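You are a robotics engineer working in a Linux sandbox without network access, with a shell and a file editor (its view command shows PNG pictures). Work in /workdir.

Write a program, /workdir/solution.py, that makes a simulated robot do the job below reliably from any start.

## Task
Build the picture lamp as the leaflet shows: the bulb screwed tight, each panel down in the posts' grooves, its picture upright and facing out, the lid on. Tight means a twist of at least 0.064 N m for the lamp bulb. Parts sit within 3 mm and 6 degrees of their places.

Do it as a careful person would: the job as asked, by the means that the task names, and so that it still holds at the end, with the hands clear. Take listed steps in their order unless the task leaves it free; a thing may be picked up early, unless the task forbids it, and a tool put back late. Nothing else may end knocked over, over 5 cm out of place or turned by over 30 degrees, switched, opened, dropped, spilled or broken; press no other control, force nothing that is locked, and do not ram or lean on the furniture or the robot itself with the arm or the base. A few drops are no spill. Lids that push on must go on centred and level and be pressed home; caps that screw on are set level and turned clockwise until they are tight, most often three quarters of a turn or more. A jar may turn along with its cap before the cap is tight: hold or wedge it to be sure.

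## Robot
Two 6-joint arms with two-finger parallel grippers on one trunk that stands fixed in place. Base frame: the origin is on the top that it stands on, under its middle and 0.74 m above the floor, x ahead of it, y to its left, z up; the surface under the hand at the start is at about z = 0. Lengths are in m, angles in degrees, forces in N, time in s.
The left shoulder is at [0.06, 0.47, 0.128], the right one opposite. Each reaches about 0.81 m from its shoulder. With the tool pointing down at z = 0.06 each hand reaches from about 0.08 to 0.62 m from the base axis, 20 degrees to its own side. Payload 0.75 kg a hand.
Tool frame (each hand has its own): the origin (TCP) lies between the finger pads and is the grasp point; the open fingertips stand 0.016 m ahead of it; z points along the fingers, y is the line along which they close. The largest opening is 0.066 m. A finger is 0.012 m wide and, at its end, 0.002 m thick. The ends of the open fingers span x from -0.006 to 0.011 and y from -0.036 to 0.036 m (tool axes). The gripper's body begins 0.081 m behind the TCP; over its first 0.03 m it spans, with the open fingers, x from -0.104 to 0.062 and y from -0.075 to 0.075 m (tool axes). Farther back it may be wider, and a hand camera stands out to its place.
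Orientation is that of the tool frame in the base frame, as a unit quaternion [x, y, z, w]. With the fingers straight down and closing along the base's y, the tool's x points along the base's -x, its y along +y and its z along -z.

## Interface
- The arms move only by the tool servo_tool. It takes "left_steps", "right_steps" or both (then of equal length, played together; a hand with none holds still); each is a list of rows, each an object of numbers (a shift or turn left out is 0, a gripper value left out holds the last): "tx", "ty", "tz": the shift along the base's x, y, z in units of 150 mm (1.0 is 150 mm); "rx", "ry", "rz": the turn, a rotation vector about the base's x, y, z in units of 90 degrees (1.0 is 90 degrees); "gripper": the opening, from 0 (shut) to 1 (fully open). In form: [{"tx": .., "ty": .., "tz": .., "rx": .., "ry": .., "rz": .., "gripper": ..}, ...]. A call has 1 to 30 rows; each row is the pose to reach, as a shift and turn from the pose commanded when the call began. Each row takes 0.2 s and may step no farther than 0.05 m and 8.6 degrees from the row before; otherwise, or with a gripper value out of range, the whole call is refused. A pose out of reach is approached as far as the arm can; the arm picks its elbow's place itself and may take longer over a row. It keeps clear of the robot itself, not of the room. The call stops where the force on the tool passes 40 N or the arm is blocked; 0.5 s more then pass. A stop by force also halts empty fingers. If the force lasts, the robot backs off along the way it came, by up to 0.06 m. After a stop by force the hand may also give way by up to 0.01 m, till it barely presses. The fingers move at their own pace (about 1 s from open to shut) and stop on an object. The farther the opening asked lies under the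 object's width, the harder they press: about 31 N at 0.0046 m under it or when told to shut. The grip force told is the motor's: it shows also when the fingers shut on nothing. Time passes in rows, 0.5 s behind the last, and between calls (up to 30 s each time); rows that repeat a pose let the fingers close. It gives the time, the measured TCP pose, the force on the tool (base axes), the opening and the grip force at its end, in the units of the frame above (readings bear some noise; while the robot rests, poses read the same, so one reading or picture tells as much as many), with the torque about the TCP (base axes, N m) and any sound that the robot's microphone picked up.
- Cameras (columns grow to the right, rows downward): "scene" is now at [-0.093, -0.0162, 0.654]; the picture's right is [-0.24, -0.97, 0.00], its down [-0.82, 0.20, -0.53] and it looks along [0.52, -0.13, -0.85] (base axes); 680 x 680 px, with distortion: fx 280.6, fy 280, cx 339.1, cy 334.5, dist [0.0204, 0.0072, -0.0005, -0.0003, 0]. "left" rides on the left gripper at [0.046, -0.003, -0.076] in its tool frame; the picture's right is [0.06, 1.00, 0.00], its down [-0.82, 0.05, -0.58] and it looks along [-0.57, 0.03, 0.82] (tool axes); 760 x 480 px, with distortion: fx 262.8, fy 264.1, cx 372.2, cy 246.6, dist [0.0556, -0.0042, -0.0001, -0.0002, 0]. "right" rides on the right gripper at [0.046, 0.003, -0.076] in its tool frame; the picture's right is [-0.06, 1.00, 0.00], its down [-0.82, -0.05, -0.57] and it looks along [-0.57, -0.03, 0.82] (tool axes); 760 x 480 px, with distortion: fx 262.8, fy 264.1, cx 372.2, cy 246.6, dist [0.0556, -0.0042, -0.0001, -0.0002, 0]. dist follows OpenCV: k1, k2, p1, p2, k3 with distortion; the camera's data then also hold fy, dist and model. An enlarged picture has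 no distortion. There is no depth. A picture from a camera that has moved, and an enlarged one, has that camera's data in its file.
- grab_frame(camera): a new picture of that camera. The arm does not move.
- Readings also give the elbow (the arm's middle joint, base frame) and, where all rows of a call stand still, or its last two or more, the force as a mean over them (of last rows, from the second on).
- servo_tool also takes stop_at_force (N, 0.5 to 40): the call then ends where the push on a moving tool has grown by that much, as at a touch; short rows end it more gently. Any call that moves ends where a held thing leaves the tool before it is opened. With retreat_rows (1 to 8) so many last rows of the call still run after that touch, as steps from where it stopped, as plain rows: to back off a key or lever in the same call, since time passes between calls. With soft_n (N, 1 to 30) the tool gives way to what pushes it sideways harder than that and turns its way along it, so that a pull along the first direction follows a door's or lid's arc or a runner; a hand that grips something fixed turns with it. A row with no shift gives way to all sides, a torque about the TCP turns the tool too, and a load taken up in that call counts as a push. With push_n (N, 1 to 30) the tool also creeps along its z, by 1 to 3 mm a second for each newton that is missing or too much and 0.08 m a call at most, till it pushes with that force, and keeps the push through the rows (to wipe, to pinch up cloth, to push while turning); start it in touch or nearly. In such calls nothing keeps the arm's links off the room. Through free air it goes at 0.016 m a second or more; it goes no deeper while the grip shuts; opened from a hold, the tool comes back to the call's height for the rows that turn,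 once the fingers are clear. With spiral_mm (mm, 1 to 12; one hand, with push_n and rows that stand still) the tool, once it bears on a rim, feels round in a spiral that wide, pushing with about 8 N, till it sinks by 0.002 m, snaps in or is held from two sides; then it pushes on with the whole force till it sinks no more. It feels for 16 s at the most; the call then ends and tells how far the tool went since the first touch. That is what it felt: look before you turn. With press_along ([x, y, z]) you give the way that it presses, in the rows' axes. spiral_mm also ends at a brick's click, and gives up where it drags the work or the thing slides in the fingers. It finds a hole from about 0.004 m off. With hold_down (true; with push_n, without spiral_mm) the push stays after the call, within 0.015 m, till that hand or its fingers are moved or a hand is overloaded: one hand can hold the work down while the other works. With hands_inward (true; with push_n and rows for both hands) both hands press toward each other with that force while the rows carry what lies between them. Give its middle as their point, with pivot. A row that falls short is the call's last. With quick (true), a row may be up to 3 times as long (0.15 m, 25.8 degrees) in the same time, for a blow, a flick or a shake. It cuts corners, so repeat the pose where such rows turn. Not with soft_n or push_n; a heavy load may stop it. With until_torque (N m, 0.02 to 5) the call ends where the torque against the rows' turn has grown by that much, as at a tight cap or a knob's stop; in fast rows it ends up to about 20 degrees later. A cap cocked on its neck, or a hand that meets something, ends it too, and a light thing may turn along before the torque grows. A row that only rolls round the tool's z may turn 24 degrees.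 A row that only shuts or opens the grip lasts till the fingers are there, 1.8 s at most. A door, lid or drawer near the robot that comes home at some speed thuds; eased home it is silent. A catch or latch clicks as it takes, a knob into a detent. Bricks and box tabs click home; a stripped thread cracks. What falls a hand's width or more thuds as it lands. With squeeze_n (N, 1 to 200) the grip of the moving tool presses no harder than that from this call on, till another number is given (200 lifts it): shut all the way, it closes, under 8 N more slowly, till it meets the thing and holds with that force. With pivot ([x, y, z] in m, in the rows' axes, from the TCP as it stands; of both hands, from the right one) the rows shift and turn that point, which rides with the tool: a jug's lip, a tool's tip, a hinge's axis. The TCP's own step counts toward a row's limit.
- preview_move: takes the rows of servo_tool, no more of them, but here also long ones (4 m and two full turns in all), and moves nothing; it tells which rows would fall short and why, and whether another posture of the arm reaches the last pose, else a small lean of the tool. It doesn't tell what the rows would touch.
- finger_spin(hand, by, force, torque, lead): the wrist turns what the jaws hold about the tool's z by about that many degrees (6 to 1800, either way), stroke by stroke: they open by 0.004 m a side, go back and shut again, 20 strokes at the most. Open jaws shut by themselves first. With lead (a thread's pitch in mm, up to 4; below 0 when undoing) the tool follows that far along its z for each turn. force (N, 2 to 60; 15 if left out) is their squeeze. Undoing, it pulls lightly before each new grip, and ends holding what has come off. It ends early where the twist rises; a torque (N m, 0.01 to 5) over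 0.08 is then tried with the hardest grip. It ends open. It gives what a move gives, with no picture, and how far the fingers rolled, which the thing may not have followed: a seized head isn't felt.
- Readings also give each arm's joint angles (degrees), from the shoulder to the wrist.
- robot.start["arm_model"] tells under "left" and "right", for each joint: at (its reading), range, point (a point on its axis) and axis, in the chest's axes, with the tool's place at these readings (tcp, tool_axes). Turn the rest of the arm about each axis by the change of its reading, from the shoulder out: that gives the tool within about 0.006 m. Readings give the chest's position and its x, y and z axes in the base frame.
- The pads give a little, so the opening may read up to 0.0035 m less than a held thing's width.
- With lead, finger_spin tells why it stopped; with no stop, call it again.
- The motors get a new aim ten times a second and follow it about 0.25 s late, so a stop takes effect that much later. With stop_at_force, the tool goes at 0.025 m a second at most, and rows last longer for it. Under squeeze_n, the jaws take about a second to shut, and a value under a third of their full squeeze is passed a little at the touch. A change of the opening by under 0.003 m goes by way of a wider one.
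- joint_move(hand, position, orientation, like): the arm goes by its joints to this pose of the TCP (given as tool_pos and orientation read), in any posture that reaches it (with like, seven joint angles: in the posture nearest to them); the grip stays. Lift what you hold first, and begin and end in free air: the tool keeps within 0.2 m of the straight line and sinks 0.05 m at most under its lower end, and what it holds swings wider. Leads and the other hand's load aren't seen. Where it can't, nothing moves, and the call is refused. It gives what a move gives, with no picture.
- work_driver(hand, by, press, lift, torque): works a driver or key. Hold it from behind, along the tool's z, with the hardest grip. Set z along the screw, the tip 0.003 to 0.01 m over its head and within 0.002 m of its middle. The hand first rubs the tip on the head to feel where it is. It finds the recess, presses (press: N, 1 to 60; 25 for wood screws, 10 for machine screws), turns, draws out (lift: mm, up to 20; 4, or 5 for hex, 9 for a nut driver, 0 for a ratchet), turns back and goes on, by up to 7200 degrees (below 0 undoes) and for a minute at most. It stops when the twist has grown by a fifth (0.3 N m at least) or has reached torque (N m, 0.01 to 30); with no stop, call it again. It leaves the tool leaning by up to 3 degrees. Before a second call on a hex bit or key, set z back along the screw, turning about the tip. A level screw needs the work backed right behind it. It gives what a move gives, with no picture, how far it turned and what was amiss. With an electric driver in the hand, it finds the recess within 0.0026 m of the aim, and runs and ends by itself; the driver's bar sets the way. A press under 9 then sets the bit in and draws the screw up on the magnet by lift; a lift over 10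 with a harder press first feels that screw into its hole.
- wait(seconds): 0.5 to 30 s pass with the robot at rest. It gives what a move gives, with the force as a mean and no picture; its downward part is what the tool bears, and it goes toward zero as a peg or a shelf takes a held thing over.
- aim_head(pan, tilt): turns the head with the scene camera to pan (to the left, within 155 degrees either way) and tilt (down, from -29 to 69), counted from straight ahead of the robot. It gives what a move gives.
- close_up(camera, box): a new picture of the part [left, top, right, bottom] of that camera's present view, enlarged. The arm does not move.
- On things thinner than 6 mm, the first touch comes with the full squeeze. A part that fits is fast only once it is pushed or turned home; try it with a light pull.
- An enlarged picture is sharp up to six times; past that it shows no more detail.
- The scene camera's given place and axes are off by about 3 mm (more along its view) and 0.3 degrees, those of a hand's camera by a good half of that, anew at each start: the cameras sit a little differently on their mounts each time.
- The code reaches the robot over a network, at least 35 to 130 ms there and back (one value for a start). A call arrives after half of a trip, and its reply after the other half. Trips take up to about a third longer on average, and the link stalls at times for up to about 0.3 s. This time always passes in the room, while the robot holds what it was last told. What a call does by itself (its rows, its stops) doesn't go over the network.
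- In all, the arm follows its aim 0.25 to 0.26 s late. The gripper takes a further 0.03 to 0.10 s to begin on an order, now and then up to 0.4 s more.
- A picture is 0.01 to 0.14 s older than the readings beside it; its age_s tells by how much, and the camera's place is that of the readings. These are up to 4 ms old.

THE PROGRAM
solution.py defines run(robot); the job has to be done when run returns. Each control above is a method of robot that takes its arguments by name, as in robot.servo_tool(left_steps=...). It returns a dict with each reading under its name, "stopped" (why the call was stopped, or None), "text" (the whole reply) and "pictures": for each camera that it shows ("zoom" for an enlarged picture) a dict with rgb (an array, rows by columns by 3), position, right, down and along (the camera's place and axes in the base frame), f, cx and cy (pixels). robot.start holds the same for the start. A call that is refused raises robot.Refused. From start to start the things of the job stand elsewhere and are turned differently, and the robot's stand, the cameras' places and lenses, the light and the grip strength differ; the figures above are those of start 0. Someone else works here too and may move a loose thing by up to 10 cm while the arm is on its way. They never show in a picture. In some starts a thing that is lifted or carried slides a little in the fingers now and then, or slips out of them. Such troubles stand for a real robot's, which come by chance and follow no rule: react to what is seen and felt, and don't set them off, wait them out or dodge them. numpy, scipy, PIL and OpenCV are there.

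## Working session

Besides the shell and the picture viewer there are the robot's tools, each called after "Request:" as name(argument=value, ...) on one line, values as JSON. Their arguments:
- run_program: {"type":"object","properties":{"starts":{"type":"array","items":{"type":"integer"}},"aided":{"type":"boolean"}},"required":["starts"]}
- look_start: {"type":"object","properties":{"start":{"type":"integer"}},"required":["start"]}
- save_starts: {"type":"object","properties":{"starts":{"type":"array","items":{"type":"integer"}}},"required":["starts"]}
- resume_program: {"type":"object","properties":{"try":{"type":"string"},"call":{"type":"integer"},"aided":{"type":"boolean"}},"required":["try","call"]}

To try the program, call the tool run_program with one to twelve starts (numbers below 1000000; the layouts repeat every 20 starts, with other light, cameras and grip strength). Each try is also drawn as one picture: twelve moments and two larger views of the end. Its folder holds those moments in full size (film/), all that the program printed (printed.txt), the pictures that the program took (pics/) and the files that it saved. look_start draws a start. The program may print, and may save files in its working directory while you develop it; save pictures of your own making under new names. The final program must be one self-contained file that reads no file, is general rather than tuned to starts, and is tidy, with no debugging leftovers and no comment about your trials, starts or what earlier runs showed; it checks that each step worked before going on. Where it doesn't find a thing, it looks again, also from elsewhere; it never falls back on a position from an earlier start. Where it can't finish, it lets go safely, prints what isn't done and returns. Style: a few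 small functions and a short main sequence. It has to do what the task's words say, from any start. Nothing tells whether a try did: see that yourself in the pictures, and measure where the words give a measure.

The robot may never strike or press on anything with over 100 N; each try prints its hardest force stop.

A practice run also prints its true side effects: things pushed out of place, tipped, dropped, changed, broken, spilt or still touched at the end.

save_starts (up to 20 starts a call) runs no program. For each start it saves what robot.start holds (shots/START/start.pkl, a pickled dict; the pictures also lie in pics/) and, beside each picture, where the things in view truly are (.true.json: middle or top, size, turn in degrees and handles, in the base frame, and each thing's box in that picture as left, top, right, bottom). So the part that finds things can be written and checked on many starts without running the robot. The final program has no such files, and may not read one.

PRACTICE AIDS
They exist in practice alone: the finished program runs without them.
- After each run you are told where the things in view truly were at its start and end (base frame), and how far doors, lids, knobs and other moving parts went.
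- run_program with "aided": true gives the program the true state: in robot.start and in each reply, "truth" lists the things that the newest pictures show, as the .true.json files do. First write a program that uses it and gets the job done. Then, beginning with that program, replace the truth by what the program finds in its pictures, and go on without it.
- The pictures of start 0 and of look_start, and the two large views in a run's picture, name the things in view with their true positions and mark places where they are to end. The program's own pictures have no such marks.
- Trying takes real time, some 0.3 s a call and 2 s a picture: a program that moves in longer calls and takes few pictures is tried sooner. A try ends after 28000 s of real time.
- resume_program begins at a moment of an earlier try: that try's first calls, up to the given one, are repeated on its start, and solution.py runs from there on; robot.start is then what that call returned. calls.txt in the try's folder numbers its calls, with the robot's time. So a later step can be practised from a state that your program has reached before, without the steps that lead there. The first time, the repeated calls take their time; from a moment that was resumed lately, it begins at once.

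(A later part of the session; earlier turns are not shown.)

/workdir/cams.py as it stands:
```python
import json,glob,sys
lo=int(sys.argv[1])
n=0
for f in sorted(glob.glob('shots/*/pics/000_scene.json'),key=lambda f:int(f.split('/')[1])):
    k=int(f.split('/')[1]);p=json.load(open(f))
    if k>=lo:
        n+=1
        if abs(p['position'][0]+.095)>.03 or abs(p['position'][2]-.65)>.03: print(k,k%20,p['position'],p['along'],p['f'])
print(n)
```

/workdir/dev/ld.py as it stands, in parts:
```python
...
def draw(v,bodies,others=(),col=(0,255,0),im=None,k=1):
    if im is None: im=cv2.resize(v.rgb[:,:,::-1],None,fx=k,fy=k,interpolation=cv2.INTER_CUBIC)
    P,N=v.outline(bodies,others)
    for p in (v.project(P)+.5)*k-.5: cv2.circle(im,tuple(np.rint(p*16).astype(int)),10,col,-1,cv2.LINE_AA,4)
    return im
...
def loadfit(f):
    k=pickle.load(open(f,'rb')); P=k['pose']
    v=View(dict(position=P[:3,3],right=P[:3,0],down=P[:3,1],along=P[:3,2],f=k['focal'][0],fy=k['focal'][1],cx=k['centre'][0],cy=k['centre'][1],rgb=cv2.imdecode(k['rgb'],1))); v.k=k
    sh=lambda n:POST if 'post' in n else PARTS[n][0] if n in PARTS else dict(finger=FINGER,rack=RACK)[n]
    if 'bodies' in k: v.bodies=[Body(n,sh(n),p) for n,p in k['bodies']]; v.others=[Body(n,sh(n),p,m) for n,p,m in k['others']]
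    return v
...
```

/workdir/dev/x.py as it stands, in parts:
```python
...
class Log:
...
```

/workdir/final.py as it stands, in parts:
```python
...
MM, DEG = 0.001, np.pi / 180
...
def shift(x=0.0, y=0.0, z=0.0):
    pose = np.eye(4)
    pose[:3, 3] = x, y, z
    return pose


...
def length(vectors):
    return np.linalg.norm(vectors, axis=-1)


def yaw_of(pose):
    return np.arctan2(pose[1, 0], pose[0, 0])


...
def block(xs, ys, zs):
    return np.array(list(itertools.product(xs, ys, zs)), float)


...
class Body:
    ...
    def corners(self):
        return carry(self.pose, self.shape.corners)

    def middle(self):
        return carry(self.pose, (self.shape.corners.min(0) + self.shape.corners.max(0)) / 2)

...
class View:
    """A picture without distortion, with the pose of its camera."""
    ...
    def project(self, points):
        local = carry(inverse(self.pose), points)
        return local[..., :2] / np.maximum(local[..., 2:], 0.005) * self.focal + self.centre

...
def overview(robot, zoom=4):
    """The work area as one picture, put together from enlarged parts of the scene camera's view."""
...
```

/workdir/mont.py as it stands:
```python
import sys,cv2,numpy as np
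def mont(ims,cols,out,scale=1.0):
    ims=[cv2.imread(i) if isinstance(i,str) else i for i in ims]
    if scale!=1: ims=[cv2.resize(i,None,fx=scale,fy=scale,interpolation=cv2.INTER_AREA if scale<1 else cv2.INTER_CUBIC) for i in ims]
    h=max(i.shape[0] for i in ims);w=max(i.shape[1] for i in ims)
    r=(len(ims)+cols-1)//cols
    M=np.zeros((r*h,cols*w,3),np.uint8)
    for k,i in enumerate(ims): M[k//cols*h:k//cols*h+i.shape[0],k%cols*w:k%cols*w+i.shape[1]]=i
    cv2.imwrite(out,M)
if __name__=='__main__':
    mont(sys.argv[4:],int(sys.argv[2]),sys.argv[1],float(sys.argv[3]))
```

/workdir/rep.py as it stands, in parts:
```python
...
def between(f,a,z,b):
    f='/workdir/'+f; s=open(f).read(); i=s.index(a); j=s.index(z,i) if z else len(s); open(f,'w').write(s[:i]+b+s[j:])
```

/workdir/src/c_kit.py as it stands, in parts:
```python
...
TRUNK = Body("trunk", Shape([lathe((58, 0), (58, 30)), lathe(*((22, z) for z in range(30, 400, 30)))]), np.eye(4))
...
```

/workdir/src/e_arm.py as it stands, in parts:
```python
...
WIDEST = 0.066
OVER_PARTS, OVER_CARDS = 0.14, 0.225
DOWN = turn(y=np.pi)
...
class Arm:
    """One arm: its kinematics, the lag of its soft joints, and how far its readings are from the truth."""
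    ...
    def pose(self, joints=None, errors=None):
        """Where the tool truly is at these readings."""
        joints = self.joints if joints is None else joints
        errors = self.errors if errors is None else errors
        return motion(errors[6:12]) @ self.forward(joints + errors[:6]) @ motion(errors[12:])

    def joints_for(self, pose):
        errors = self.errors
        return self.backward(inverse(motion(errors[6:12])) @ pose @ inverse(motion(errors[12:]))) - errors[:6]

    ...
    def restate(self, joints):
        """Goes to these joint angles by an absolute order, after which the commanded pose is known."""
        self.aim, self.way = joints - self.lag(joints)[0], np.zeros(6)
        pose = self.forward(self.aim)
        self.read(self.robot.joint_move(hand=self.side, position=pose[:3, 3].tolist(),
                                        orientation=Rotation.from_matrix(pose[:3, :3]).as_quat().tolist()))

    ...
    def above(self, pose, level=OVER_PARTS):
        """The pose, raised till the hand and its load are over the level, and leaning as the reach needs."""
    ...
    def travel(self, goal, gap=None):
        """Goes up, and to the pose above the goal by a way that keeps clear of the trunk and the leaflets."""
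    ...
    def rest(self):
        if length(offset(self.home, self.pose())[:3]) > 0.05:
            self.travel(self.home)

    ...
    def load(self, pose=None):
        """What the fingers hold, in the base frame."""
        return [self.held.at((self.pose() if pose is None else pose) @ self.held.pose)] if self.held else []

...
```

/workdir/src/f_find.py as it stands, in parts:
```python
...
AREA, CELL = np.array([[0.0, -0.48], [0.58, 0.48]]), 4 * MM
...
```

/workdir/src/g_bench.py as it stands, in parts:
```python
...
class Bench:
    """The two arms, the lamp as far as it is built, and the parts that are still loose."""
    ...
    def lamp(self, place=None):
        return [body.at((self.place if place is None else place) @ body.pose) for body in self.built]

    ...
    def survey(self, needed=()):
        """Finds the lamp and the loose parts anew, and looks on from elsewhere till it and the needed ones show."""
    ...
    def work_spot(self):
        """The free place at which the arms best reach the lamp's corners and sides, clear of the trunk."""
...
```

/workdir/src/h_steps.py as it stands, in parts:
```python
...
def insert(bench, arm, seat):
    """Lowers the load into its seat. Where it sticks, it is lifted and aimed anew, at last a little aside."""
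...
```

```bash
cd /workdir && cat dev/dbg.py | cut -c1-260; cat dev/ld.py; cat rep.py; cat t.py; grep -n "#DEV" src/*.py | cut -c1-200
```

```text
# development harness: logs to dev.txt, saves overlays and checkpoints
import sys,time,traceback; sys.path.insert(0,'/workdir/dev')
import ld
from ld import *
from x import Log,truth
F=open('dev.txt','w'); N=[0]; R=[None,0]; LAG=[]
def say(*a): print(R[0].n+R[1],*a,file=F,flush=True)
def debug(a,v,bodies,others,f):
    ot=[*others,*a.fingers()]; N[0]+=1
    cv2.imwrite('f%03d.jpg'%N[0],draw(v,[b.at(f.move@b.pose) for b in bodies],ot))
    pickle.dump(dict(rgb=cv2.imencode('.png',v.rgb)[1],pose=v.pose,focal=v.focal,centre=v.centre,tool=a.pose(),gap=a.gap,move=f.move,bodies=[(b.name,b.pose) for b in bodies],others=[(b.name,b.pose,b.margin) for b in ot]),open('f%03d.pkl'%N[0],'wb'))
    say('  f%03d'%N[0],a.side[0],sys._getframe(2).f_code.co_name,bodies[0].name,len(bodies),'found %.2f %.2f'%(f.found,f.weakest),f.points,offset(f.move@bodies[0].pose,bodies[0].pose)*U,'gap %.1f'%(a.gap*1e3))
def note(a,tag,*v): say('  ',tag,np.array(v)*(U if len(v)==6 else 1e3))
def sdebug(b,s):
    N[0]+=1; cv2.imwrite('f%03d.jpg'%N[0],draw(s.view,[*b.loose,*(b.lamp() if b.place is not None else [])] or [TRUNK]))
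    v=s.view; pickle.dump(dict(rgb=cv2.imencode('.png',v.rgb)[1],pose=v.pose,focal=v.focal,centre=v.centre,built=[(x.name,x.pose) for x in b.built],place=b.place),open('f%03d.pkl'%N[0],'wb'))
    say('  f%03d survey'%N[0],b.place is not None and b.place[:2,3]*1e3,[x.name[:3]+' %.2f'%getattr(x,'score',-1)+'L'*int(tilt_of(x.pose)>1) for x in b.loose])
Bench.log=lambda *a:0; Arm.debug=debug; Arm.note=note; Bench.debug=sdebug
_dip=Arm.dip
def dip(a,goal,slack):
    n=R[0].n; _dip(a,goal,slack); say('   dip',R[0].n-n,six_of(inverse(goal)@a.load()[0].pose)*U)
Arm.dip=dip
_follow=Arm.follow
def follow(a,path,gap=None,rest=True):
    q=a.joints; _follow(a,path,gap,rest)
    if rest: LAG.append((a.side,a.held and a.held.name,q,path[-2] if len(path)>1 else q,path[-1],a.joints))
Arm.follow=follow
_plan=Bench.plan
def plan(b,body,*a):
    p=_plan(b,body,*a)
    if p and sys._getframe(1).f_code.co_name=='take': say('  pick',body.name,p.arm.side,'cost %.1f'%p.cost,'lean %.0f'%(np.arcsin(p.grip[2,0])/DEG+1e-6),body.pose[:3,3]*1e3)
    return p
Bench.plan=plan
KINDS={k:getattr(ld,k) for k in('BASE','BULB','POST','PANEL','LID')}
class P(pickle.Pickler):
    def persistent_id(s,o): return 'robot' if o is R[0] else next((k for k,v in KINDS.items() if v is o),None)
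class Q(pickle.Unpickler):
    def persistent_load(s,k): return R[0] if k=='robot' else KINDS[k]
def _print(*a): say('!!',*a); print(R[0].n+R[1],*a)
ld.print=_print
def judge(r):
    r.aim_head(pan=0,tilt=55); o=r.grab_frame(camera='scene'); T=o.get('truth')
    if not T: return
    T=T['things'] if isinstance(T,dict) else T
    c=View(o['pictures']['scene']).project([.6,.03,.13]); cv2.imwrite('leaflet.jpg',r.close_up(camera='scene',box=[int(x) for x in np.r_[c-[140,65],c+[140,65]]])['pictures']['zoom']['rgb'][:,:,::-1])
    b=next(t for t in T if t['name']=='lamp base'); B=inverse(shift(*b['centre'][:2])@turn(z=b['yaw']*DEG)); bad=[]; n=0; sides={}
    for t in T:
        k=t['name'].split()[-1]; p=carry(B,t['centre'])*1e3; y=t['yaw']-b['yaw']; a=np.degrees(np.arctan2(p[1],p[0]))
        if k=='post': e=length([abs(p[0])-40,abs(p[1])-40,p[2]-62]); ey=wrap(y-a+45,360)
        elif k=='panel': e=length([abs(p[:2]).max()-41.5,abs(p[:2]).min(),p[2]-67]); ey=wrap(y-a-90,360); sides[PANELS.index(t['name'].split()[0]+' panel')]=round(a/90)
        elif k=='lid': e=length(p-[0,0,123]); ey=wrap(y,90)
        elif k=='bulb': e=length(p-[0,0,60]); ey=0; by=wrap(y,90)
        else: continue
        n+=1
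        if e>2.5 or abs(ey)>5 or t['tilt']>3: bad.append((t['name'],round(float(e),1),round(ey),t['tilt']))
    _print('JUDGE',n,'seen; bad',bad,'order',len({(s-i)%4 for i,s in sides.items()})==1)
def main(robot,resume=None,hook=None):
    r=R[0]=Log(robot); first=0; t0=time.time()
    if resume: bench,first,R[1]=Q(open('/workdir/runs/'+resume+'.pkl','rb')).load()
    else: bench=Bench(r)
    try:
        for i in range(first,len(STEPS)):
            P(open('s%d.pkl'%i,'wb')).dump((bench,i,r.n+R[1])); say('STEP',i,STEPS[i][0],'real %.0f'%(time.time()-t0))
            if hook and hook(bench,i): break
            if not persist(bench,STEPS[i][1]): _print('NOT DONE',STEPS[i][0]); break
        else: _print('built')
        persist(bench,clear_hands)
        judge(r)
    finally: pickle.dump(LAG,open('lag.pkl','wb'))
import sys,glob; sys.path.insert(0,'/workdir/dev'); sys.path.insert(0,'/workdir')
from rl import *
from mont import mont
for _f in sorted(glob.glob('/workdir/src/*.py')): exec(compile(open(_f).read(),_f,'exec'))
np.set_printoptions(precision=2,suppress=True,linewidth=200)
U=np.r_[[1e3]*3,[1/DEG]*3]
def draw(v,bodies,others=(),col=(0,255,0),im=None,k=1):
    if im is None: im=cv2.resize(v.rgb[:,:,::-1],None,fx=k,fy=k,interpolation=cv2.INTER_CUBIC)
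    P,N=v.outline(bodies,others)
    for p in (v.project(P)+.5)*k-.5: cv2.circle(im,tuple(np.rint(p*16).astype(int)),10,col,-1,cv2.LINE_AA,4)
    return im
def pose_of(o,h):
    T=shift(*o[h+'_tool_pos']); T[:3,:3]=Rotation.from_quat(o[h+'_orientation']).as_matrix(); return T
def shots(d):
    """(call no, camera, picture, last reading) for each picture of a run"""
    L=readlog(d); F=[f for f in sorted(glob.glob(d+'/pics/*.png'),key=lambda f:int(f.split('/')[-1].split('_')[0])) if not f.split('/')[-1].startswith('000_')]; out=[]; last=L[0][3]
    for i,n,kw,o,dt in L[1:]:
        if 'left_tool_pos' in o: last=o
        for c in o['pictures']: out.append((i,kw.get('camera',c),last))
    F=F[len(F)-len(out):]
    return [(i,c,f,o) for (i,c,o),f in zip(out,F)]
def tune(make,par,steps,data,rounds=2,doubt=spread(5,3)):
    """data: list of [view,[poses],others]; line scans on each parameter with refits of the pose"""
    def ev(p,keep=False):
        sh=make(**p); r=[]
        for D in data:
            v,ps,ot=D[:3]; f=v.refine([Body('x',sh,q) for q in ps],ot,ps[0],D[3] if len(D)>3 else doubt,np.zeros(6),2.0); r.append(f.found)
            if keep: D[1]=[f.move@q for q in ps]
        return np.mean(r)
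    for rd in range(rounds):
        for k,st in steps.items():
            xs=par[k]+st*np.arange(-2,3)/(1+rd*.7); ys=np.array([ev({**par,k:x}) for x in xs]); i=ys.argmax()
            par[k]=float(xs[i]+((xs[1]-xs[0])*.5*(ys[i-1]-ys[i+1])/(ys[i-1]-2*ys[i]+ys[i+1]-1e-12) if 0<i<4 else 0))
            sc=ev(par,True)
        print({k:round(v,2) for k,v in par.items()},round(sc,3),flush=True)
    return par
def loadviews(d):
    out=[]
    for k in pickle.load(open(d+'/views.pkl','rb')):
        v=View(dict(position=k['pose'][:3,3],right=k['pose'][:3,0],down=k['pose'][:3,1],along=k['pose'][:3,2],f=k['focal'][0],fy=k['focal'][1],cx=k['centre'][0],cy=k['centre'][1],rgb=k['rgb'])); v.k=k; out.append(v)
    return out
def loadfit(f):
    k=pickle.load(open(f,'rb')); P=k['pose']
    v=View(dict(position=P[:3,3],right=P[:3,0],down=P[:3,1],along=P[:3,2],f=k['focal'][0],fy=k['focal'][1],cx=k['centre'][0],cy=k['centre'][1],rgb=cv2.imdecode(k['rgb'],1))); v.k=k
    sh=lambda n:POST if 'post' in n else PARTS[n][0] if n in PARTS else dict(finger=FINGER,rack=RACK)[n]
    if 'bodies' in k: v.bodies=[Body(n,sh(n),p) for n,p in k['bodies']]; v.others=[Body(n,sh(n),p,m) for n,p,m in k['others']]
    return v
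def fits(pat,runs):
    import re
    return [d+'/'+l.split()[1]+'.pkl' for d in sorted(glob.glob('/workdir/runs/'+runs)) if glob.glob(d+'/dev.txt') for l in open(d+'/dev.txt') if re.search(pat,l) and l.split()[1][0]=='f']
def rep(f,a,b,cnt=1):
    f='/workdir/'+f; s=open(f).read(); assert s.count(a)==cnt,(s.count(a),a); open(f,'w').write(s.replace(a,b))
def between(f,a,z,b):
    f='/workdir/'+f; s=open(f).read(); i=s.index(a); j=s.index(z,i) if z else len(s); open(f,'w').write(s[:i]+b+s[j:])
import sys,time; sys.path.insert(0,'dev')
import ld
from ld import *
Arm.debug=lambda *a:0; LG=[]; Bench.log=lambda b,p,c:LG.append("%d,%d,%d:%.1f"%(*p[:2,3]*1e3,round(yaw_of(p)/DEG),c))
for d in sorted(sum((glob.glob('runs/'+p+'*') for p in sys.argv[1:]),[])):
    n=int(d.split('start')[1])
    class R: start=pickle.load(open('shots/%d/start.pkl'%(n%20),'rb'))
    t0=time.time(); b=Bench(R); v=loadfit(d+'/f001.pkl')
    def dbg(s):
        im=draw(s.view,[*b.loose,*b.lamp()])
        for p in s.view.project(b.arms[0].obstacles[len(TRUNK.corners()):]*[1,1,0]): cv2.circle(im,tuple(np.int32(p)),3,(255,0,0),-1)
        b.im=im
    b.views=lambda:[v]; b.debug=dbg; b.survey(["bulb", "post", *PANELS, "lid"]); t1=time.time()
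    spot=b.work_spot(); f=lambda p:'%s%.1f/%.0f'%(p.arm.side[0],p.cost,np.arcsin(p.grip[2,0])/DEG+1e-6) if p else 'NONE'
    out=[n,len(b.loose),spot[:2,3]*1e3,round(yaw_of(spot)/DEG),'base',f(b.plan(b.lamp()[0],[spot@q for q in around(np.eye(4))]))]; b.place=spot; b.arm=b.arms[0]
    cv2.imwrite('v/sv%d.jpg'%n,draw(v,b.lamp(),im=b.im,col=(0,0,0)))
    def build_in(b,name,seats):
        x=b.at_hand(name); p=b.plan(x,[b.place@s for s in seats]); out.append(name[:2]+':'+f(p)); b.loose.remove(x); b.built.append(part(name,seats[p.goal if p else 0]))
    ld.build_in=build_in
    for _,s in STEPS[2:3]+STEPS[4:]: s(b)
    print(*out,'%.0fs'%(time.time()-t1),*LG[:6],flush=True); LG.clear()
src/e_arm.py:88:        self.reply = reply  #DEV
src/e_arm.py:248:            self.debug(view, bodies, others, fit)  #DEV
src/e_arm.py:266:        self.note("grooves", max(proofs) / 1e3, yaw / DEG / 1e3)  #DEV
src/f_find.py:85:                body.score = score  #DEV
src/g_bench.py:87:            self.debug(survey)  #DEV
src/g_bench.py:175:                self.log(place, cost)  #DEV
src/h_steps.py:107:        if angle == 0: arm.debug(view, [body], bench.lamp(), fit)  #DEV
src/h_steps.py:111:    arm.note("swung", best / 1e3, max(score(a) for a in swings if abs(a) > 2) / 1e3)  #DEV
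src/h_steps.py:126:        arm.note("entered", height)  #DEV
src/h_steps.py:131:            arm.note("pressed", height)  #DEV
src/h_steps.py:149:    arm.note("seated", *six_of(inverse(body.pose) @ pose))  #DEV
src/h_steps.py:218:        arm.note("twist", bench.twists[-1], arm.reply[arm.side + "_torque"][2], arm.reply[arm.side + "_force"][2] / 1e3)  #DEV
src/h_steps.py:257:    arm.note("seated", *six_of(inverse(bulb.pose) @ pose))  #DEV
```

```bash
cd /workdir && cp -r src src_v2 && cat > solution.py <<'E'
import sys; sys.path.insert(0,'/workdir/dev')
from dbg import *
def run(robot):
    r=R[0]=Log(robot); b=Bench(r)
    for a in b.arms: a.restate(a.joints_for(a.above(a.pose(), OVER_CARDS + 0.02)))
    for a in b.arms: a.rest()
    def save(v,n): 
        cv2.imwrite(n+'.png',v.rgb[:,:,::-1]); pickle.dump(dict(rgb=cv2.imencode('.png',v.rgb)[1],pose=v.pose,focal=v.focal,centre=v.centre),open(n+'.pkl','wb'))
    save(overview(r,6),'o6'); save(overview(r,4),'o4')
E
```

```text
(no output)
```

Request:
run_program(starts=[307], aided=true)

```text
start 307: the program ran to its end; ended at 12 s after 18 calls; force stops 0; side effects: none; picture: runs/036_start307/film.png
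truly, at the start (base frame, m): lamp base middle [0.338, -0.069, 0.022], turned 163.0 degrees; corner post middle [0.24, -0.229, 0.053], turned 90.0 degrees; corner post middle [0.24, -0.276, 0.053], turned 0.0 degrees; corner post middle [0.24, -0.323, 0.053], turned -90.0 degrees; white picture panel middle [0.371, 0.06, 0.044], turned -90.0 degrees; yellow picture panel middle [0.241, 0.165, 0.044], turned -90.0 degrees; blue picture panel middle [0.241, 0.06, 0.044], turned -90.0 degrees; green picture panel middle [0.371, 0.165, 0.044], turned -90.0 degrees; lamp lid middle [0.096, -0.238, 0.021], turned -71.0 degrees; lamp bulb middle [0.324, -0.237, 0.033], turned 136.0 degrees; leaflet middle [0.543, -0.019, 0.133], turned -87.0 degrees; wiring chart middle [0.47, -0.496, 0.098], turned 0.0 degrees; sun gear middle [0.32, 0.395, 0.028], turned -90.0 degrees; gearbox crank middle [0.41, 0.4, 0.016], turned -20.0 degrees; planet gear middle [0.298, 0.459, 0.009], turned -68.0 degrees
truly, at the end (base frame, m): lamp base middle [0.338, -0.069, 0.022], turned 163.0 degrees; corner post middle [0.24, -0.182, 0.053], turned 90.0 degrees; corner post middle [0.24, -0.229, 0.053], turned 90.0 degrees; corner post middle [0.24, -0.276, 0.053], turned 0.0 degrees; corner post middle [0.24, -0.323, 0.053], turned -90.0 degrees; white picture panel middle [0.371, 0.06, 0.044], turned -90.0 degrees; yellow picture panel middle [0.241, 0.165, 0.044], turned -90.0 degrees; blue picture panel middle [0.241, 0.06, 0.044], turned -90.0 degrees; green picture panel middle [0.371, 0.165, 0.044], turned -90.0 degrees; lamp lid middle [0.096, -0.238, 0.021], turned -71.0 degrees; lamp bulb middle [0.324, -0.237, 0.033], turned 136.0 degrees; sun gear middle [0.32, 0.395,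 0.028], turned -90.0 degrees; gearbox crank middle [0.41, 0.4, 0.016], turned -20.0 degrees; planet gear middle [0.298, 0.527, 0.009], turned -79.0 degrees; middle carrier middle [0.383, 0.482, 0.02], turned -70.0 degrees; planet gear middle [0.232, 0.547, 0.009], turned -79.0 degrees
```

```bash
cd /workdir && cp good2.py solution.py; ls runs/033_start307; python -c "
import cv2;print(cv2.imread('runs/033_start307/o6.png').shape)"
```

```text
ls: cannot access 'runs/033_start307': No such file or directory
[ WARN:0@0.006] global loadsave.cpp:275 findDecoder imread_('runs/033_start307/o6.png'): can't open/read file: check file path/integrity
Traceback (most recent call last):
  File "<string>", line 2, in <module>
    import cv2;print(cv2.imread('runs/033_start307/o6.png').shape)
                     ^^^^^^^^^^^^^^^^^^^^^^^^^^^^^^^^^^^^^^^^^^^^
AttributeError: 'NoneType' object has no attribute 'shape'
```

View /workdir/runs/033_start307/o6.png

```text
The path /workdir/runs/033_start307/o6.png does not exist. Please provide a valid path.
```

View /workdir/runs/036_start307/o6.png

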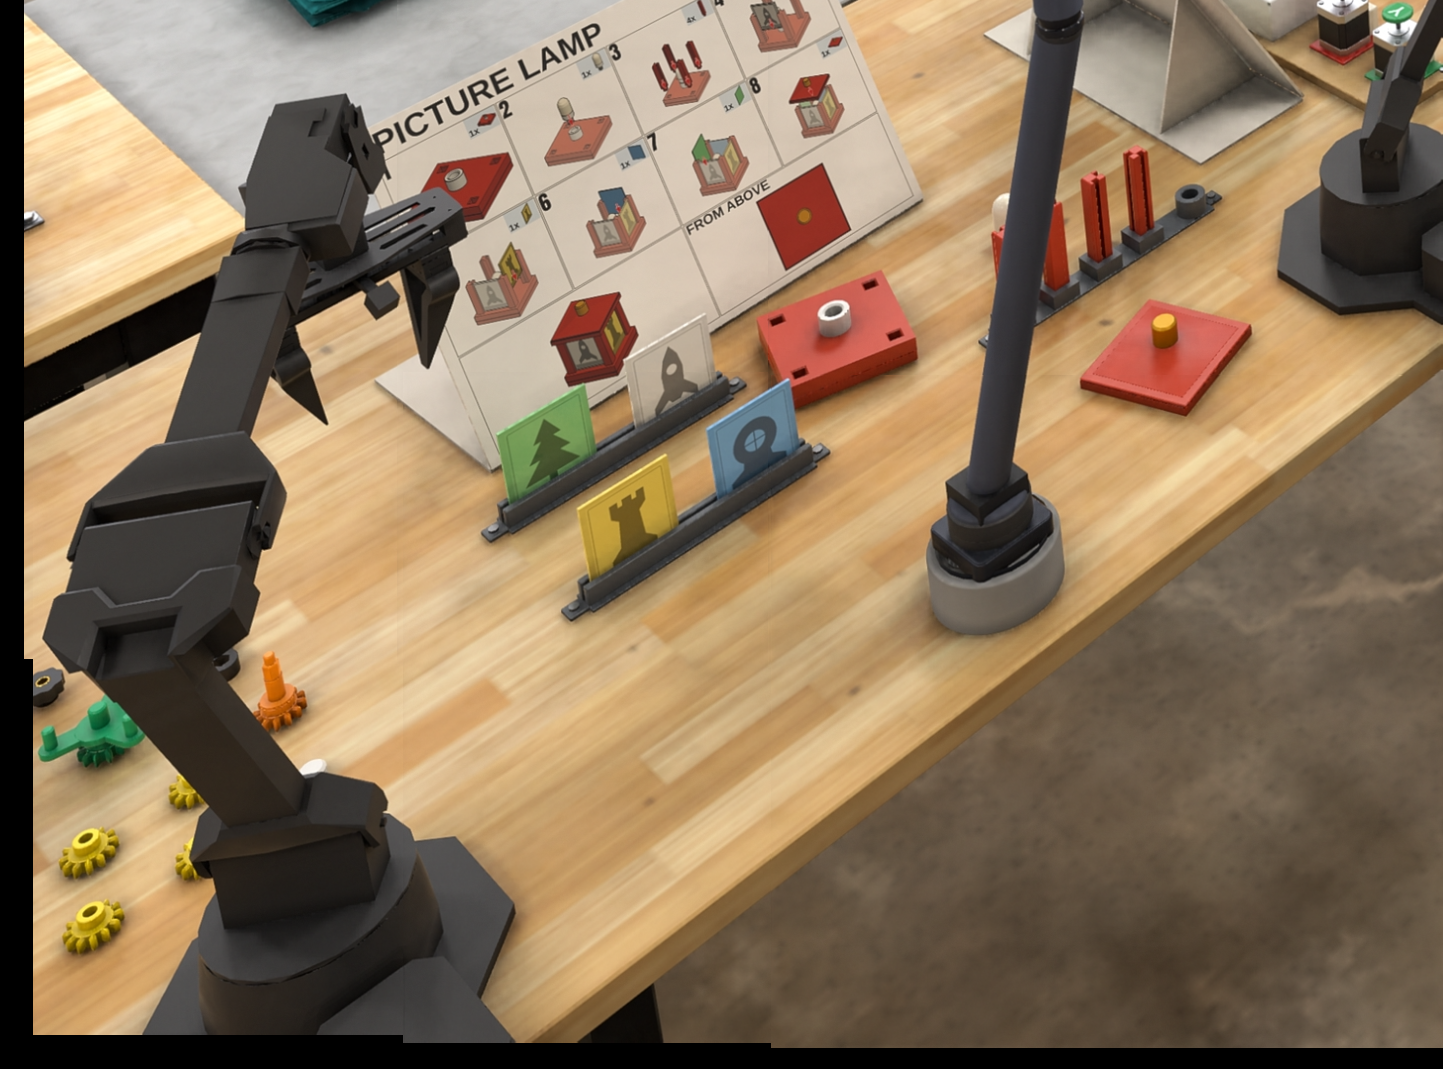

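Request:
save_starts(starts=[50000,50001,50002,50003,50004,50005,50006,50007,50008,50009,50010,50011,50012,50013,50014,50015,50016,50017,50018,50019])

```text
shots/50000: start.pkl, pics/000_scene.true.json, pics/000_right.true.json, pics/000_left.true.json
shots/50001: start.pkl, pics/000_scene.true.json, pics/000_right.true.json, pics/000_left.true.json
shots/50002: start.pkl, pics/000_scene.true.json, pics/000_right.true.json, pics/000_left.true.json
start 50003: the simulator could not run this start; take another
shots/50004: start.pkl, pics/000_scene.true.json, pics/000_right.true.json, pics/000_left.true.json
shots/50005: start.pkl, pics/000_scene.true.json, pics/000_right.true.json, pics/000_left.true.json
shots/50006: start.pkl, pics/000_scene.true.json, pics/000_right.true.json, pics/000_left.true.json
shots/50007: start.pkl, pics/000_scene.true.json, pics/000_right.true.json, pics/000_left.true.json
shots/50008: start.pkl, pics/000_scene.true.json, pics/000_right.true.json, pics/000_left.true.json
shots/50009: start.pkl, pics/000_scene.true.json, pics/000_right.true.json, pics/000_left.true.json
shots/50010: start.pkl, pics/000_scene.true.json, pics/000_right.true.json, pics/000_left.true.json
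shots/50011: start.pkl, pics/000_scene.true.json, pics/000_right.true.json, pics/000_left.true.json
shots/50012: start.pkl, pics/000_scene.true.json, pics/000_right.true.json, pics/000_left.true.json
shots/50013: start.pkl, pics/000_scene.true.json, pics/000_right.true.json, pics/000_left.true.json
shots/50014: start.pkl, pics/000_scene.true.json, pics/000_right.true.json, pics/000_left.true.json
shots/50015: start.pkl, pics/000_scene.true.json, pics/000_right.true.json, pics/000_left.true.json
shots/50016: start.pkl, pics/000_scene.true.json, pics/000_right.true.json, pics/000_left.true.json
shots/50017: start.pkl, pics/000_scene.true.json, pics/000_right.true.json, pics/000_left.true.json
shots/50018: start.pkl, pics/000_scene.true.json, pics/000_right.true.json, pics/000_left.true.json
shots/50019: start.pkl, pics/000_scene.true.json, pics/000_right.true.json, pics/000_left.true.json
```

Request:
save_starts(starts=[900,901,902,903,904,905,906,907,908,909,910,911,912,913,914,915,916,917,918,919])

```text
shots/900: start.pkl, pics/000_scene.true.json, pics/000_right.true.json, pics/000_left.true.json
shots/901: start.pkl, pics/000_scene.true.json, pics/000_right.true.json, pics/000_left.true.json
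shots/902: start.pkl, pics/000_scene.true.json, pics/000_right.true.json, pics/000_left.true.json
shots/903: start.pkl, pics/000_scene.true.json, pics/000_right.true.json, pics/000_left.true.json
shots/904: start.pkl, pics/000_scene.true.json, pics/000_right.true.json, pics/000_left.true.json
shots/905: start.pkl, pics/000_scene.true.json, pics/000_right.true.json, pics/000_left.true.json
shots/906: start.pkl, pics/000_scene.true.json, pics/000_right.true.json, pics/000_left.true.json
shots/907: start.pkl, pics/000_scene.true.json, pics/000_right.true.json, pics/000_left.true.json
shots/908: start.pkl, pics/000_scene.true.json, pics/000_right.true.json, pics/000_left.true.json
shots/909: start.pkl, pics/000_scene.true.json, pics/000_right.true.json, pics/000_left.true.json
shots/910: start.pkl, pics/000_scene.true.json, pics/000_right.true.json, pics/000_left.true.json
shots/911: start.pkl, pics/000_scene.true.json, pics/000_right.true.json, pics/000_left.true.json
shots/912: start.pkl, pics/000_scene.true.json, pics/000_right.true.json, pics/000_left.true.json
shots/913: start.pkl, pics/000_scene.true.json, pics/000_right.true.json, pics/000_left.true.json
shots/914: start.pkl, pics/000_scene.true.json, pics/000_right.true.json, pics/000_left.true.json
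shots/915: start.pkl, pics/000_scene.true.json, pics/000_right.true.json, pics/000_left.true.json
shots/916: start.pkl, pics/000_scene.true.json, pics/000_right.true.json, pics/000_left.true.json
shots/917: start.pkl, pics/000_scene.true.json, pics/000_right.true.json, pics/000_left.true.json
shots/918: start.pkl, pics/000_scene.true.json, pics/000_right.true.json, pics/000_left.true.json
shots/919: start.pkl, pics/000_scene.true.json, pics/000_right.true.json, pics/000_left.true.json
```

Request:
save_starts(starts=[920,921,922,923,924,925,926,927,928,929,930,931,932,933,934,935,936,937,938,939])

```text
shots/920: start.pkl, pics/000_scene.true.json, pics/000_right.true.json, pics/000_left.true.json
shots/921: start.pkl, pics/000_scene.true.json, pics/000_right.true.json, pics/000_left.true.json
shots/922: start.pkl, pics/000_scene.true.json, pics/000_right.true.json, pics/000_left.true.json
shots/923: start.pkl, pics/000_scene.true.json, pics/000_right.true.json, pics/000_left.true.json
shots/924: start.pkl, pics/000_scene.true.json, pics/000_right.true.json, pics/000_left.true.json
shots/925: start.pkl, pics/000_scene.true.json, pics/000_right.true.json, pics/000_left.true.json
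shots/926: start.pkl, pics/000_scene.true.json, pics/000_right.true.json, pics/000_left.true.json
shots/927: start.pkl, pics/000_scene.true.json, pics/000_right.true.json, pics/000_left.true.json
shots/928: start.pkl, pics/000_scene.true.json, pics/000_right.true.json, pics/000_left.true.json
shots/929: start.pkl, pics/000_scene.true.json, pics/000_right.true.json, pics/000_left.true.json
shots/930: start.pkl, pics/000_scene.true.json, pics/000_right.true.json, pics/000_left.true.json
shots/931: start.pkl, pics/000_scene.true.json, pics/000_right.true.json, pics/000_left.true.json
shots/932: start.pkl, pics/000_scene.true.json, pics/000_right.true.json, pics/000_left.true.json
shots/933: start.pkl, pics/000_scene.true.json, pics/000_right.true.json, pics/000_left.true.json
shots/934: start.pkl, pics/000_scene.true.json, pics/000_right.true.json, pics/000_left.true.json
shots/935: start.pkl, pics/000_scene.true.json, pics/000_right.true.json, pics/000_left.true.json
shots/936: start.pkl, pics/000_scene.true.json, pics/000_right.true.json, pics/000_left.true.json
shots/937: start.pkl, pics/000_scene.true.json, pics/000_right.true.json, pics/000_left.true.json
shots/938: start.pkl, pics/000_scene.true.json, pics/000_right.true.json, pics/000_left.true.json
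shots/939: start.pkl, pics/000_scene.true.json, pics/000_right.true.json, pics/000_left.true.json
```

Request:
save_starts(starts=[940,941,942,943,944,945,946,947,948,949,950,951,952,953,954,955,956,957,958,959])

```text
shots/940: start.pkl, pics/000_scene.true.json, pics/000_right.true.json, pics/000_left.true.json
shots/941: start.pkl, pics/000_scene.true.json, pics/000_right.true.json, pics/000_left.true.json
shots/942: start.pkl, pics/000_scene.true.json, pics/000_right.true.json, pics/000_left.true.json
shots/943: start.pkl, pics/000_scene.true.json, pics/000_right.true.json, pics/000_left.true.json
shots/944: start.pkl, pics/000_scene.true.json, pics/000_right.true.json, pics/000_left.true.json
shots/945: start.pkl, pics/000_scene.true.json, pics/000_right.true.json, pics/000_left.true.json
shots/946: start.pkl, pics/000_scene.true.json, pics/000_right.true.json, pics/000_left.true.json
shots/947: start.pkl, pics/000_scene.true.json, pics/000_right.true.json, pics/000_left.true.json
shots/948: start.pkl, pics/000_scene.true.json, pics/000_right.true.json, pics/000_left.true.json
shots/949: start.pkl, pics/000_scene.true.json, pics/000_right.true.json, pics/000_left.true.json
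shots/950: start.pkl, pics/000_scene.true.json, pics/000_right.true.json, pics/000_left.true.json
shots/951: start.pkl, pics/000_scene.true.json, pics/000_right.true.json, pics/000_left.true.json
shots/952: start.pkl, pics/000_scene.true.json, pics/000_right.true.json, pics/000_left.true.json
shots/953: start.pkl, pics/000_scene.true.json, pics/000_right.true.json, pics/000_left.true.json
shots/954: start.pkl, pics/000_scene.true.json, pics/000_right.true.json, pics/000_left.true.json
shots/955: start.pkl, pics/000_scene.true.json, pics/000_right.true.json, pics/000_left.true.json
shots/956: start.pkl, pics/000_scene.true.json, pics/000_right.true.json, pics/000_left.true.json
shots/957: start.pkl, pics/000_scene.true.json, pics/000_right.true.json, pics/000_left.true.json
shots/958: start.pkl, pics/000_scene.true.json, pics/000_right.true.json, pics/000_left.true.json
shots/959: start.pkl, pics/000_scene.true.json, pics/000_right.true.json, pics/000_left.true.json
```

Request:
save_starts(starts=[960,961,962,963,964,965,966,967,968,969,970,971,972,973,974,975,976,977,978,979])

```text
shots/960: start.pkl, pics/000_scene.true.json, pics/000_right.true.json, pics/000_left.true.json
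shots/961: start.pkl, pics/000_scene.true.json, pics/000_right.true.json, pics/000_left.true.json
shots/962: start.pkl, pics/000_scene.true.json, pics/000_right.true.json, pics/000_left.true.json
shots/963: start.pkl, pics/000_scene.true.json, pics/000_right.true.json, pics/000_left.true.json
shots/964: start.pkl, pics/000_scene.true.json, pics/000_right.true.json, pics/000_left.true.json
shots/965: start.pkl, pics/000_scene.true.json, pics/000_right.true.json, pics/000_left.true.json
shots/966: start.pkl, pics/000_scene.true.json, pics/000_right.true.json, pics/000_left.true.json
shots/967: start.pkl, pics/000_scene.true.json, pics/000_right.true.json, pics/000_left.true.json
shots/968: start.pkl, pics/000_scene.true.json, pics/000_right.true.json, pics/000_left.true.json
shots/969: start.pkl, pics/000_scene.true.json, pics/000_right.true.json, pics/000_left.true.json
shots/970: start.pkl, pics/000_scene.true.json, pics/000_right.true.json, pics/000_left.true.json
shots/971: start.pkl, pics/000_scene.true.json, pics/000_right.true.json, pics/000_left.true.json
shots/972: start.pkl, pics/000_scene.true.json, pics/000_right.true.json, pics/000_left.true.json
shots/973: start.pkl, pics/000_scene.true.json, pics/000_right.true.json, pics/000_left.true.json
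shots/974: start.pkl, pics/000_scene.true.json, pics/000_right.true.json, pics/000_left.true.json
shots/975: start.pkl, pics/000_scene.true.json, pics/000_right.true.json, pics/000_left.true.json
shots/976: start.pkl, pics/000_scene.true.json, pics/000_right.true.json, pics/000_left.true.json
shots/977: start.pkl, pics/000_scene.true.json, pics/000_right.true.json, pics/000_left.true.json
shots/978: start.pkl, pics/000_scene.true.json, pics/000_right.true.json, pics/000_left.true.json
shots/979: start.pkl, pics/000_scene.true.json, pics/000_right.true.json, pics/000_left.true.json
```

Request:
save_starts(starts=[980,981,982,983,984,985,986,987,988,989,990,991,992,993,994,995,996,997,998,999])

```text
shots/980: start.pkl, pics/000_scene.true.json, pics/000_right.true.json, pics/000_left.true.json
shots/981: start.pkl, pics/000_scene.true.json, pics/000_right.true.json, pics/000_left.true.json
shots/982: start.pkl, pics/000_scene.true.json, pics/000_right.true.json, pics/000_left.true.json
start 983: the simulator could not run this start; take another
shots/984: start.pkl, pics/000_scene.true.json, pics/000_right.true.json, pics/000_left.true.json
shots/985: start.pkl, pics/000_scene.true.json, pics/000_right.true.json, pics/000_left.true.json
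shots/986: start.pkl, pics/000_scene.true.json, pics/000_right.true.json, pics/000_left.true.json
shots/987: start.pkl, pics/000_scene.true.json, pics/000_right.true.json, pics/000_left.true.json
shots/988: start.pkl, pics/000_scene.true.json, pics/000_right.true.json, pics/000_left.true.json
shots/989: start.pkl, pics/000_scene.true.json, pics/000_right.true.json, pics/000_left.true.json
shots/990: start.pkl, pics/000_scene.true.json, pics/000_right.true.json, pics/000_left.true.json
shots/991: start.pkl, pics/000_scene.true.json, pics/000_right.true.json, pics/000_left.true.json
shots/992: start.pkl, pics/000_scene.true.json, pics/000_right.true.json, pics/000_left.true.json
shots/993: start.pkl, pics/000_scene.true.json, pics/000_right.true.json, pics/000_left.true.json
shots/994: start.pkl, pics/000_scene.true.json, pics/000_right.true.json, pics/000_left.true.json
shots/995: start.pkl, pics/000_scene.true.json, pics/000_right.true.json, pics/000_left.true.json
shots/996: start.pkl, pics/000_scene.true.json, pics/000_right.true.json, pics/000_left.true.json
shots/997: start.pkl, pics/000_scene.true.json, pics/000_right.true.json, pics/000_left.true.json
shots/998: start.pkl, pics/000_scene.true.json, pics/000_right.true.json, pics/000_left.true.json
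shots/999: start.pkl, pics/000_scene.true.json, pics/000_right.true.json, pics/000_left.true.json
```

```bash
cd /workdir && python cams.py 0; cat > var.py <<'E'
import pickle,glob,numpy as np,collections
C=collections.defaultdict(list);A=[];ns=[]
for f in sorted(glob.glob('shots/*/start.pkl'),key=lambda f:int(f.split('/')[1])):
    s=pickle.load(open(f,'rb'));n=int(f.split('/')[1]);P=s['pictures']
    C[(tuple(sorted(s)),tuple((c,p['rgb'].shape,p.get('model'),tuple(sorted(p))) for c,p in P.items()))].append(n)
    A.append([*s['left_tool_pos'],*s['right_tool_pos'],*s['chest position'],P['scene']['f'],P['left']['f'],s['left_finger_gap'],*[P[c]['rgb'].mean() for c in P]]);ns.append(n)
for k,v in C.items(): print(len(v),v[:5])
A=np.array(A);np.set_printoptions(precision=3,suppress=True,linewidth=200);print(A.min(0));print(A.max(0));print(np.array(ns)[A.argmin(0)]);print(np.array(ns)[A.argmax(0)])
E
python var.py; df -h /workdir | tail -1
```

```text
307 7 [-1.5513, 0.8983, 1.6086] [0.5851, -0.768, -0.2604] 426.4
179
178 [0, 1, 2, 3, 4]
1 [307]
[  0.261   0.001   0.218   0.272  -0.47    0.205  -0.     -0.      0.128 246.3   262.8     0.066  85.784  83.441  67.398]
[  0.397   0.471   0.343   0.433   0.007   0.344   0.      0.      0.128 426.4   262.8     0.066 129.709 137.528 134.41 ]
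[  906 50000 50010 50018 50006 50006   906     2   919   963     0   961    17  1009   924]
[    5     5 50006   931  1006   952  1027    17     1   307     0   954   307   986   918]
/dev/vda        252G   22G   61G  26% /
```

```bash
cd /workdir && cat > r1.py <<'E'
import sys,time,json; sys.path.insert(0,'dev')
import ld
from ld import *
Arm.debug=lambda *a:0; Bench.log=lambda *a:0
class R: start=pickle.load(open('shots/307/start.pkl','rb'))
T=json.load(open('shots/7/pics/000_scene.true.json')); T=T['things'] if isinstance(T,dict) else T
for z in '46':
    b=Bench(R); v=loadfit(f'runs/036_start307/o{z}.pkl')
    def dbg(s): b.s=s
    b.views=lambda:[v]; b.debug=dbg; b.survey([])
    for x in b.lamp()+b.loose:
        t=min((t for t in T if x.name.split()[0] in t['name']),key=lambda t:length(x.middle()-t['centre']))
        print(x.name,'%.2f'%getattr(x,'score',-1),x.middle()*1e3,(x.middle()-t['centre'])*1e3,round(yaw_of(x.pose)/DEG),t['yaw'])
    im=draw(v,[*b.loose,*b.lamp()])
    for p in v.project(b.arms[0].obstacles[len(TRUNK.corners()):]*[1,1,0]): cv2.circle(im,tuple(np.int32(p)),3,(255,0,0),-1)
    spot=b.work_spot(); print(spot[:2,3],yaw_of(spot)/DEG)
    im=draw(v,[*b.lamp(spot),TRUNK],im=im,col=(0,0,0))
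    pal=np.uint8([[90,160,210],[0,0,255],[255,255,255],[90,90,90],[0,255,255],[255,100,0],[0,200,0],[255,0,255]])
    mont([im,pal[b.s.colours]],2,f'v/room{z}.png',0.8 if z=='4' else .55)
E
OMP_NUM_THREADS=1 python r1.py
```

```text
base -1.00 [355.54 -80.92  22.  ] [ 17.54 -11.92   0.  ] 73 163.0
lid 0.82 [ 111.9  -251.35   21.03] [ 15.9  -13.35   0.03] 19 -71.0
yellow panel -1.00 [239.7  162.61  44.15] [-1.3  -2.39  0.15] -180 -90.0
blue panel -1.00 [258.01  49.1   44.1 ] [ 17.01 -10.9    0.1 ] 179 -90.0
green panel -1.00 [370.44 162.38  44.2 ] [-0.56 -2.62  0.2 ] -180 -90.0
post 0.63 [ 256.93 -285.8    53.06] [16.93 -9.8   0.06] 148 0.0
post 0.62 [ 256.64 -338.75   53.04] [ 16.64 -15.75   0.04] 52 -90.0
post 0.48 [ 255.54 -243.89   53.16] [ 15.54 -14.89   0.16] 53 90.0
[0.18 0.  ] 29.999999999999996
base -1.00 [354.68 -80.84  22.  ] [ 16.68 -11.84   0.  ] 73 163.0
lid 0.82 [ 111.56 -251.31   21.2 ] [ 15.56 -13.31   0.2 ] 19 -71.0
yellow panel 0.51 [239.57 162.36  44.09] [-1.43 -2.64  0.09] 179 -90.0
blue panel -1.00 [257.37  49.14  44.07] [ 16.37 -10.86   0.07] 179 -90.0
green panel -1.00 [369.97 162.41  44.2 ] [-1.03 -2.59  0.2 ] -180 -90.0
post 0.60 [ 258.28 -286.65   53.06] [ 18.28 -10.65   0.06] 147 0.0
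post 0.56 [ 259.2  -334.84   53.14] [ 19.2  -11.84   0.14] 147 -90.0
post 0.46 [ 255.78 -244.22   53.17] [ 15.78 -15.22   0.17] 56 90.0
[0.18 0.  ] 29.999999999999996
```

View /workdir/v/room4.png

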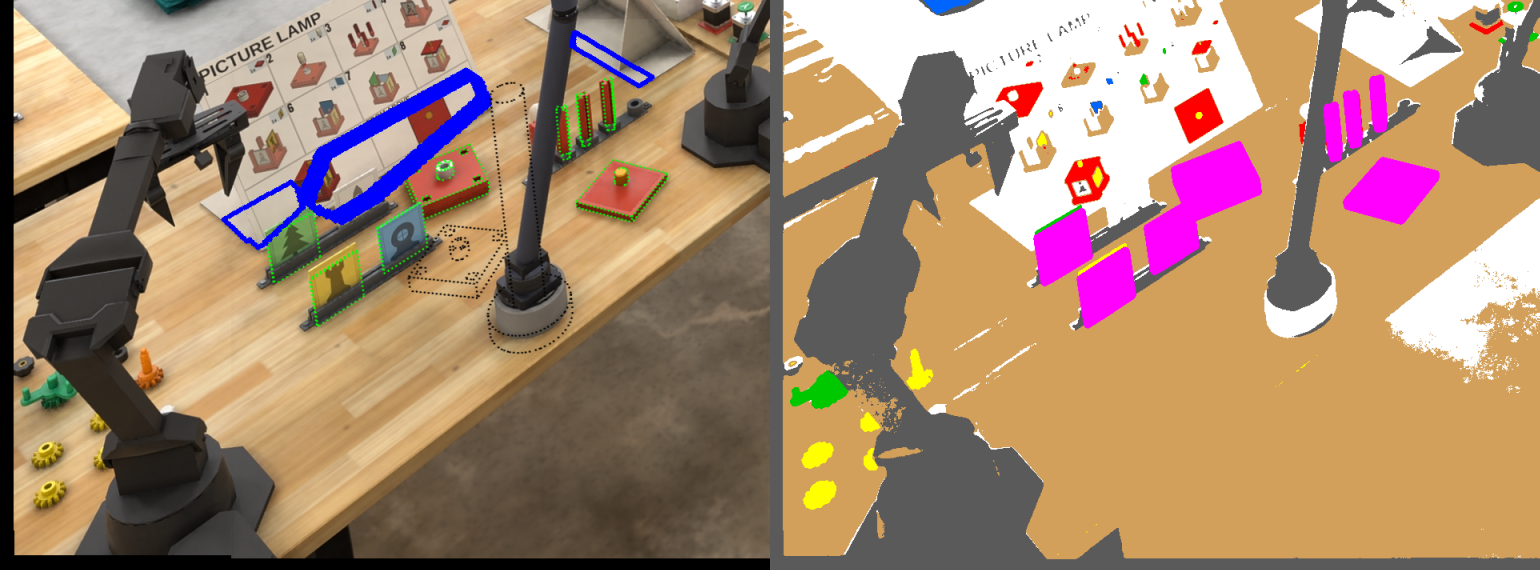

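```bash
cd /workdir && cat > e.py <<'E'
from rep import *
F='src/f_find.py'
between(F,'def overview(','class Survey','''def overview(robot, camera, area=AREA, zoom=4):
    """The area as one picture, put together from enlarged parts of the camera's view."""
    whole = robot.grab_frame(camera=camera)["pictures"][camera]
    plain, side = View(whole), len(whole["rgb"]) // zoom
    pixels = np.clip(plain.project(block(*area.T, (0, 0.06))), 0, plain.size)
    low, high = pixels.min(0), pixels.max(0)
    focal, centre = zoom * whole["f"], zoom * (plain.centre - low)
    rgb = np.zeros((*np.int32(zoom * (high - low))[::-1], 3), np.uint8)
    for left, top in itertools.product(*(np.linspace(a, b - side, int((b - a) / (side - 8)) + 1).astype(int).tolist()
                                         for a, b in zip(low, high))):
        tile = robot.close_up(camera=camera, box=[left, top, left + side, top + side])["pictures"]["zoom"]
        scale = focal / tile["f"]
        place = np.c_[scale * np.eye(2), centre - scale * np.array([tile["cx"], tile["cy"]])]
        cv2.warpAffine(np.uint8(tile["rgb"]), place, rgb.shape[1::-1], rgb, borderMode=cv2.BORDER_TRANSPARENT)
    return View(dict(whole, rgb=rgb, f=focal, fy=focal, cx=centre[0], cy=centre[1], dist=None))


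''')
E
python e.py && cat > solution.py <<'E'
import sys; sys.path.insert(0,'/workdir/dev')
from dbg import *
def run(robot):
    r=R[0]=Log(robot); b=Bench(r)
    for a in b.arms: a.restate(a.joints_for(a.above(a.pose(), OVER_CARDS + 0.02)))
    for a in b.arms: a.rest()
    def save(v,n): 
        cv2.imwrite(n+'.jpg',v.rgb[:,:,::-1]); pickle.dump(dict(rgb=cv2.imencode('.png',v.rgb)[1],pose=v.pose,focal=v.focal,centre=v.centre),open(n+'.pkl','wb'))
    for a in b.arms:
        a.travel(shift(0.09, 0.36 * a.shoulder[1], 0.35) @ DOWN,WIDEST)
        v=overview(r,a.side,AREA,3); v.pose=a.pose()@a.mount; save(v,a.side); a.rest()
E
```

```text
(no output)
```

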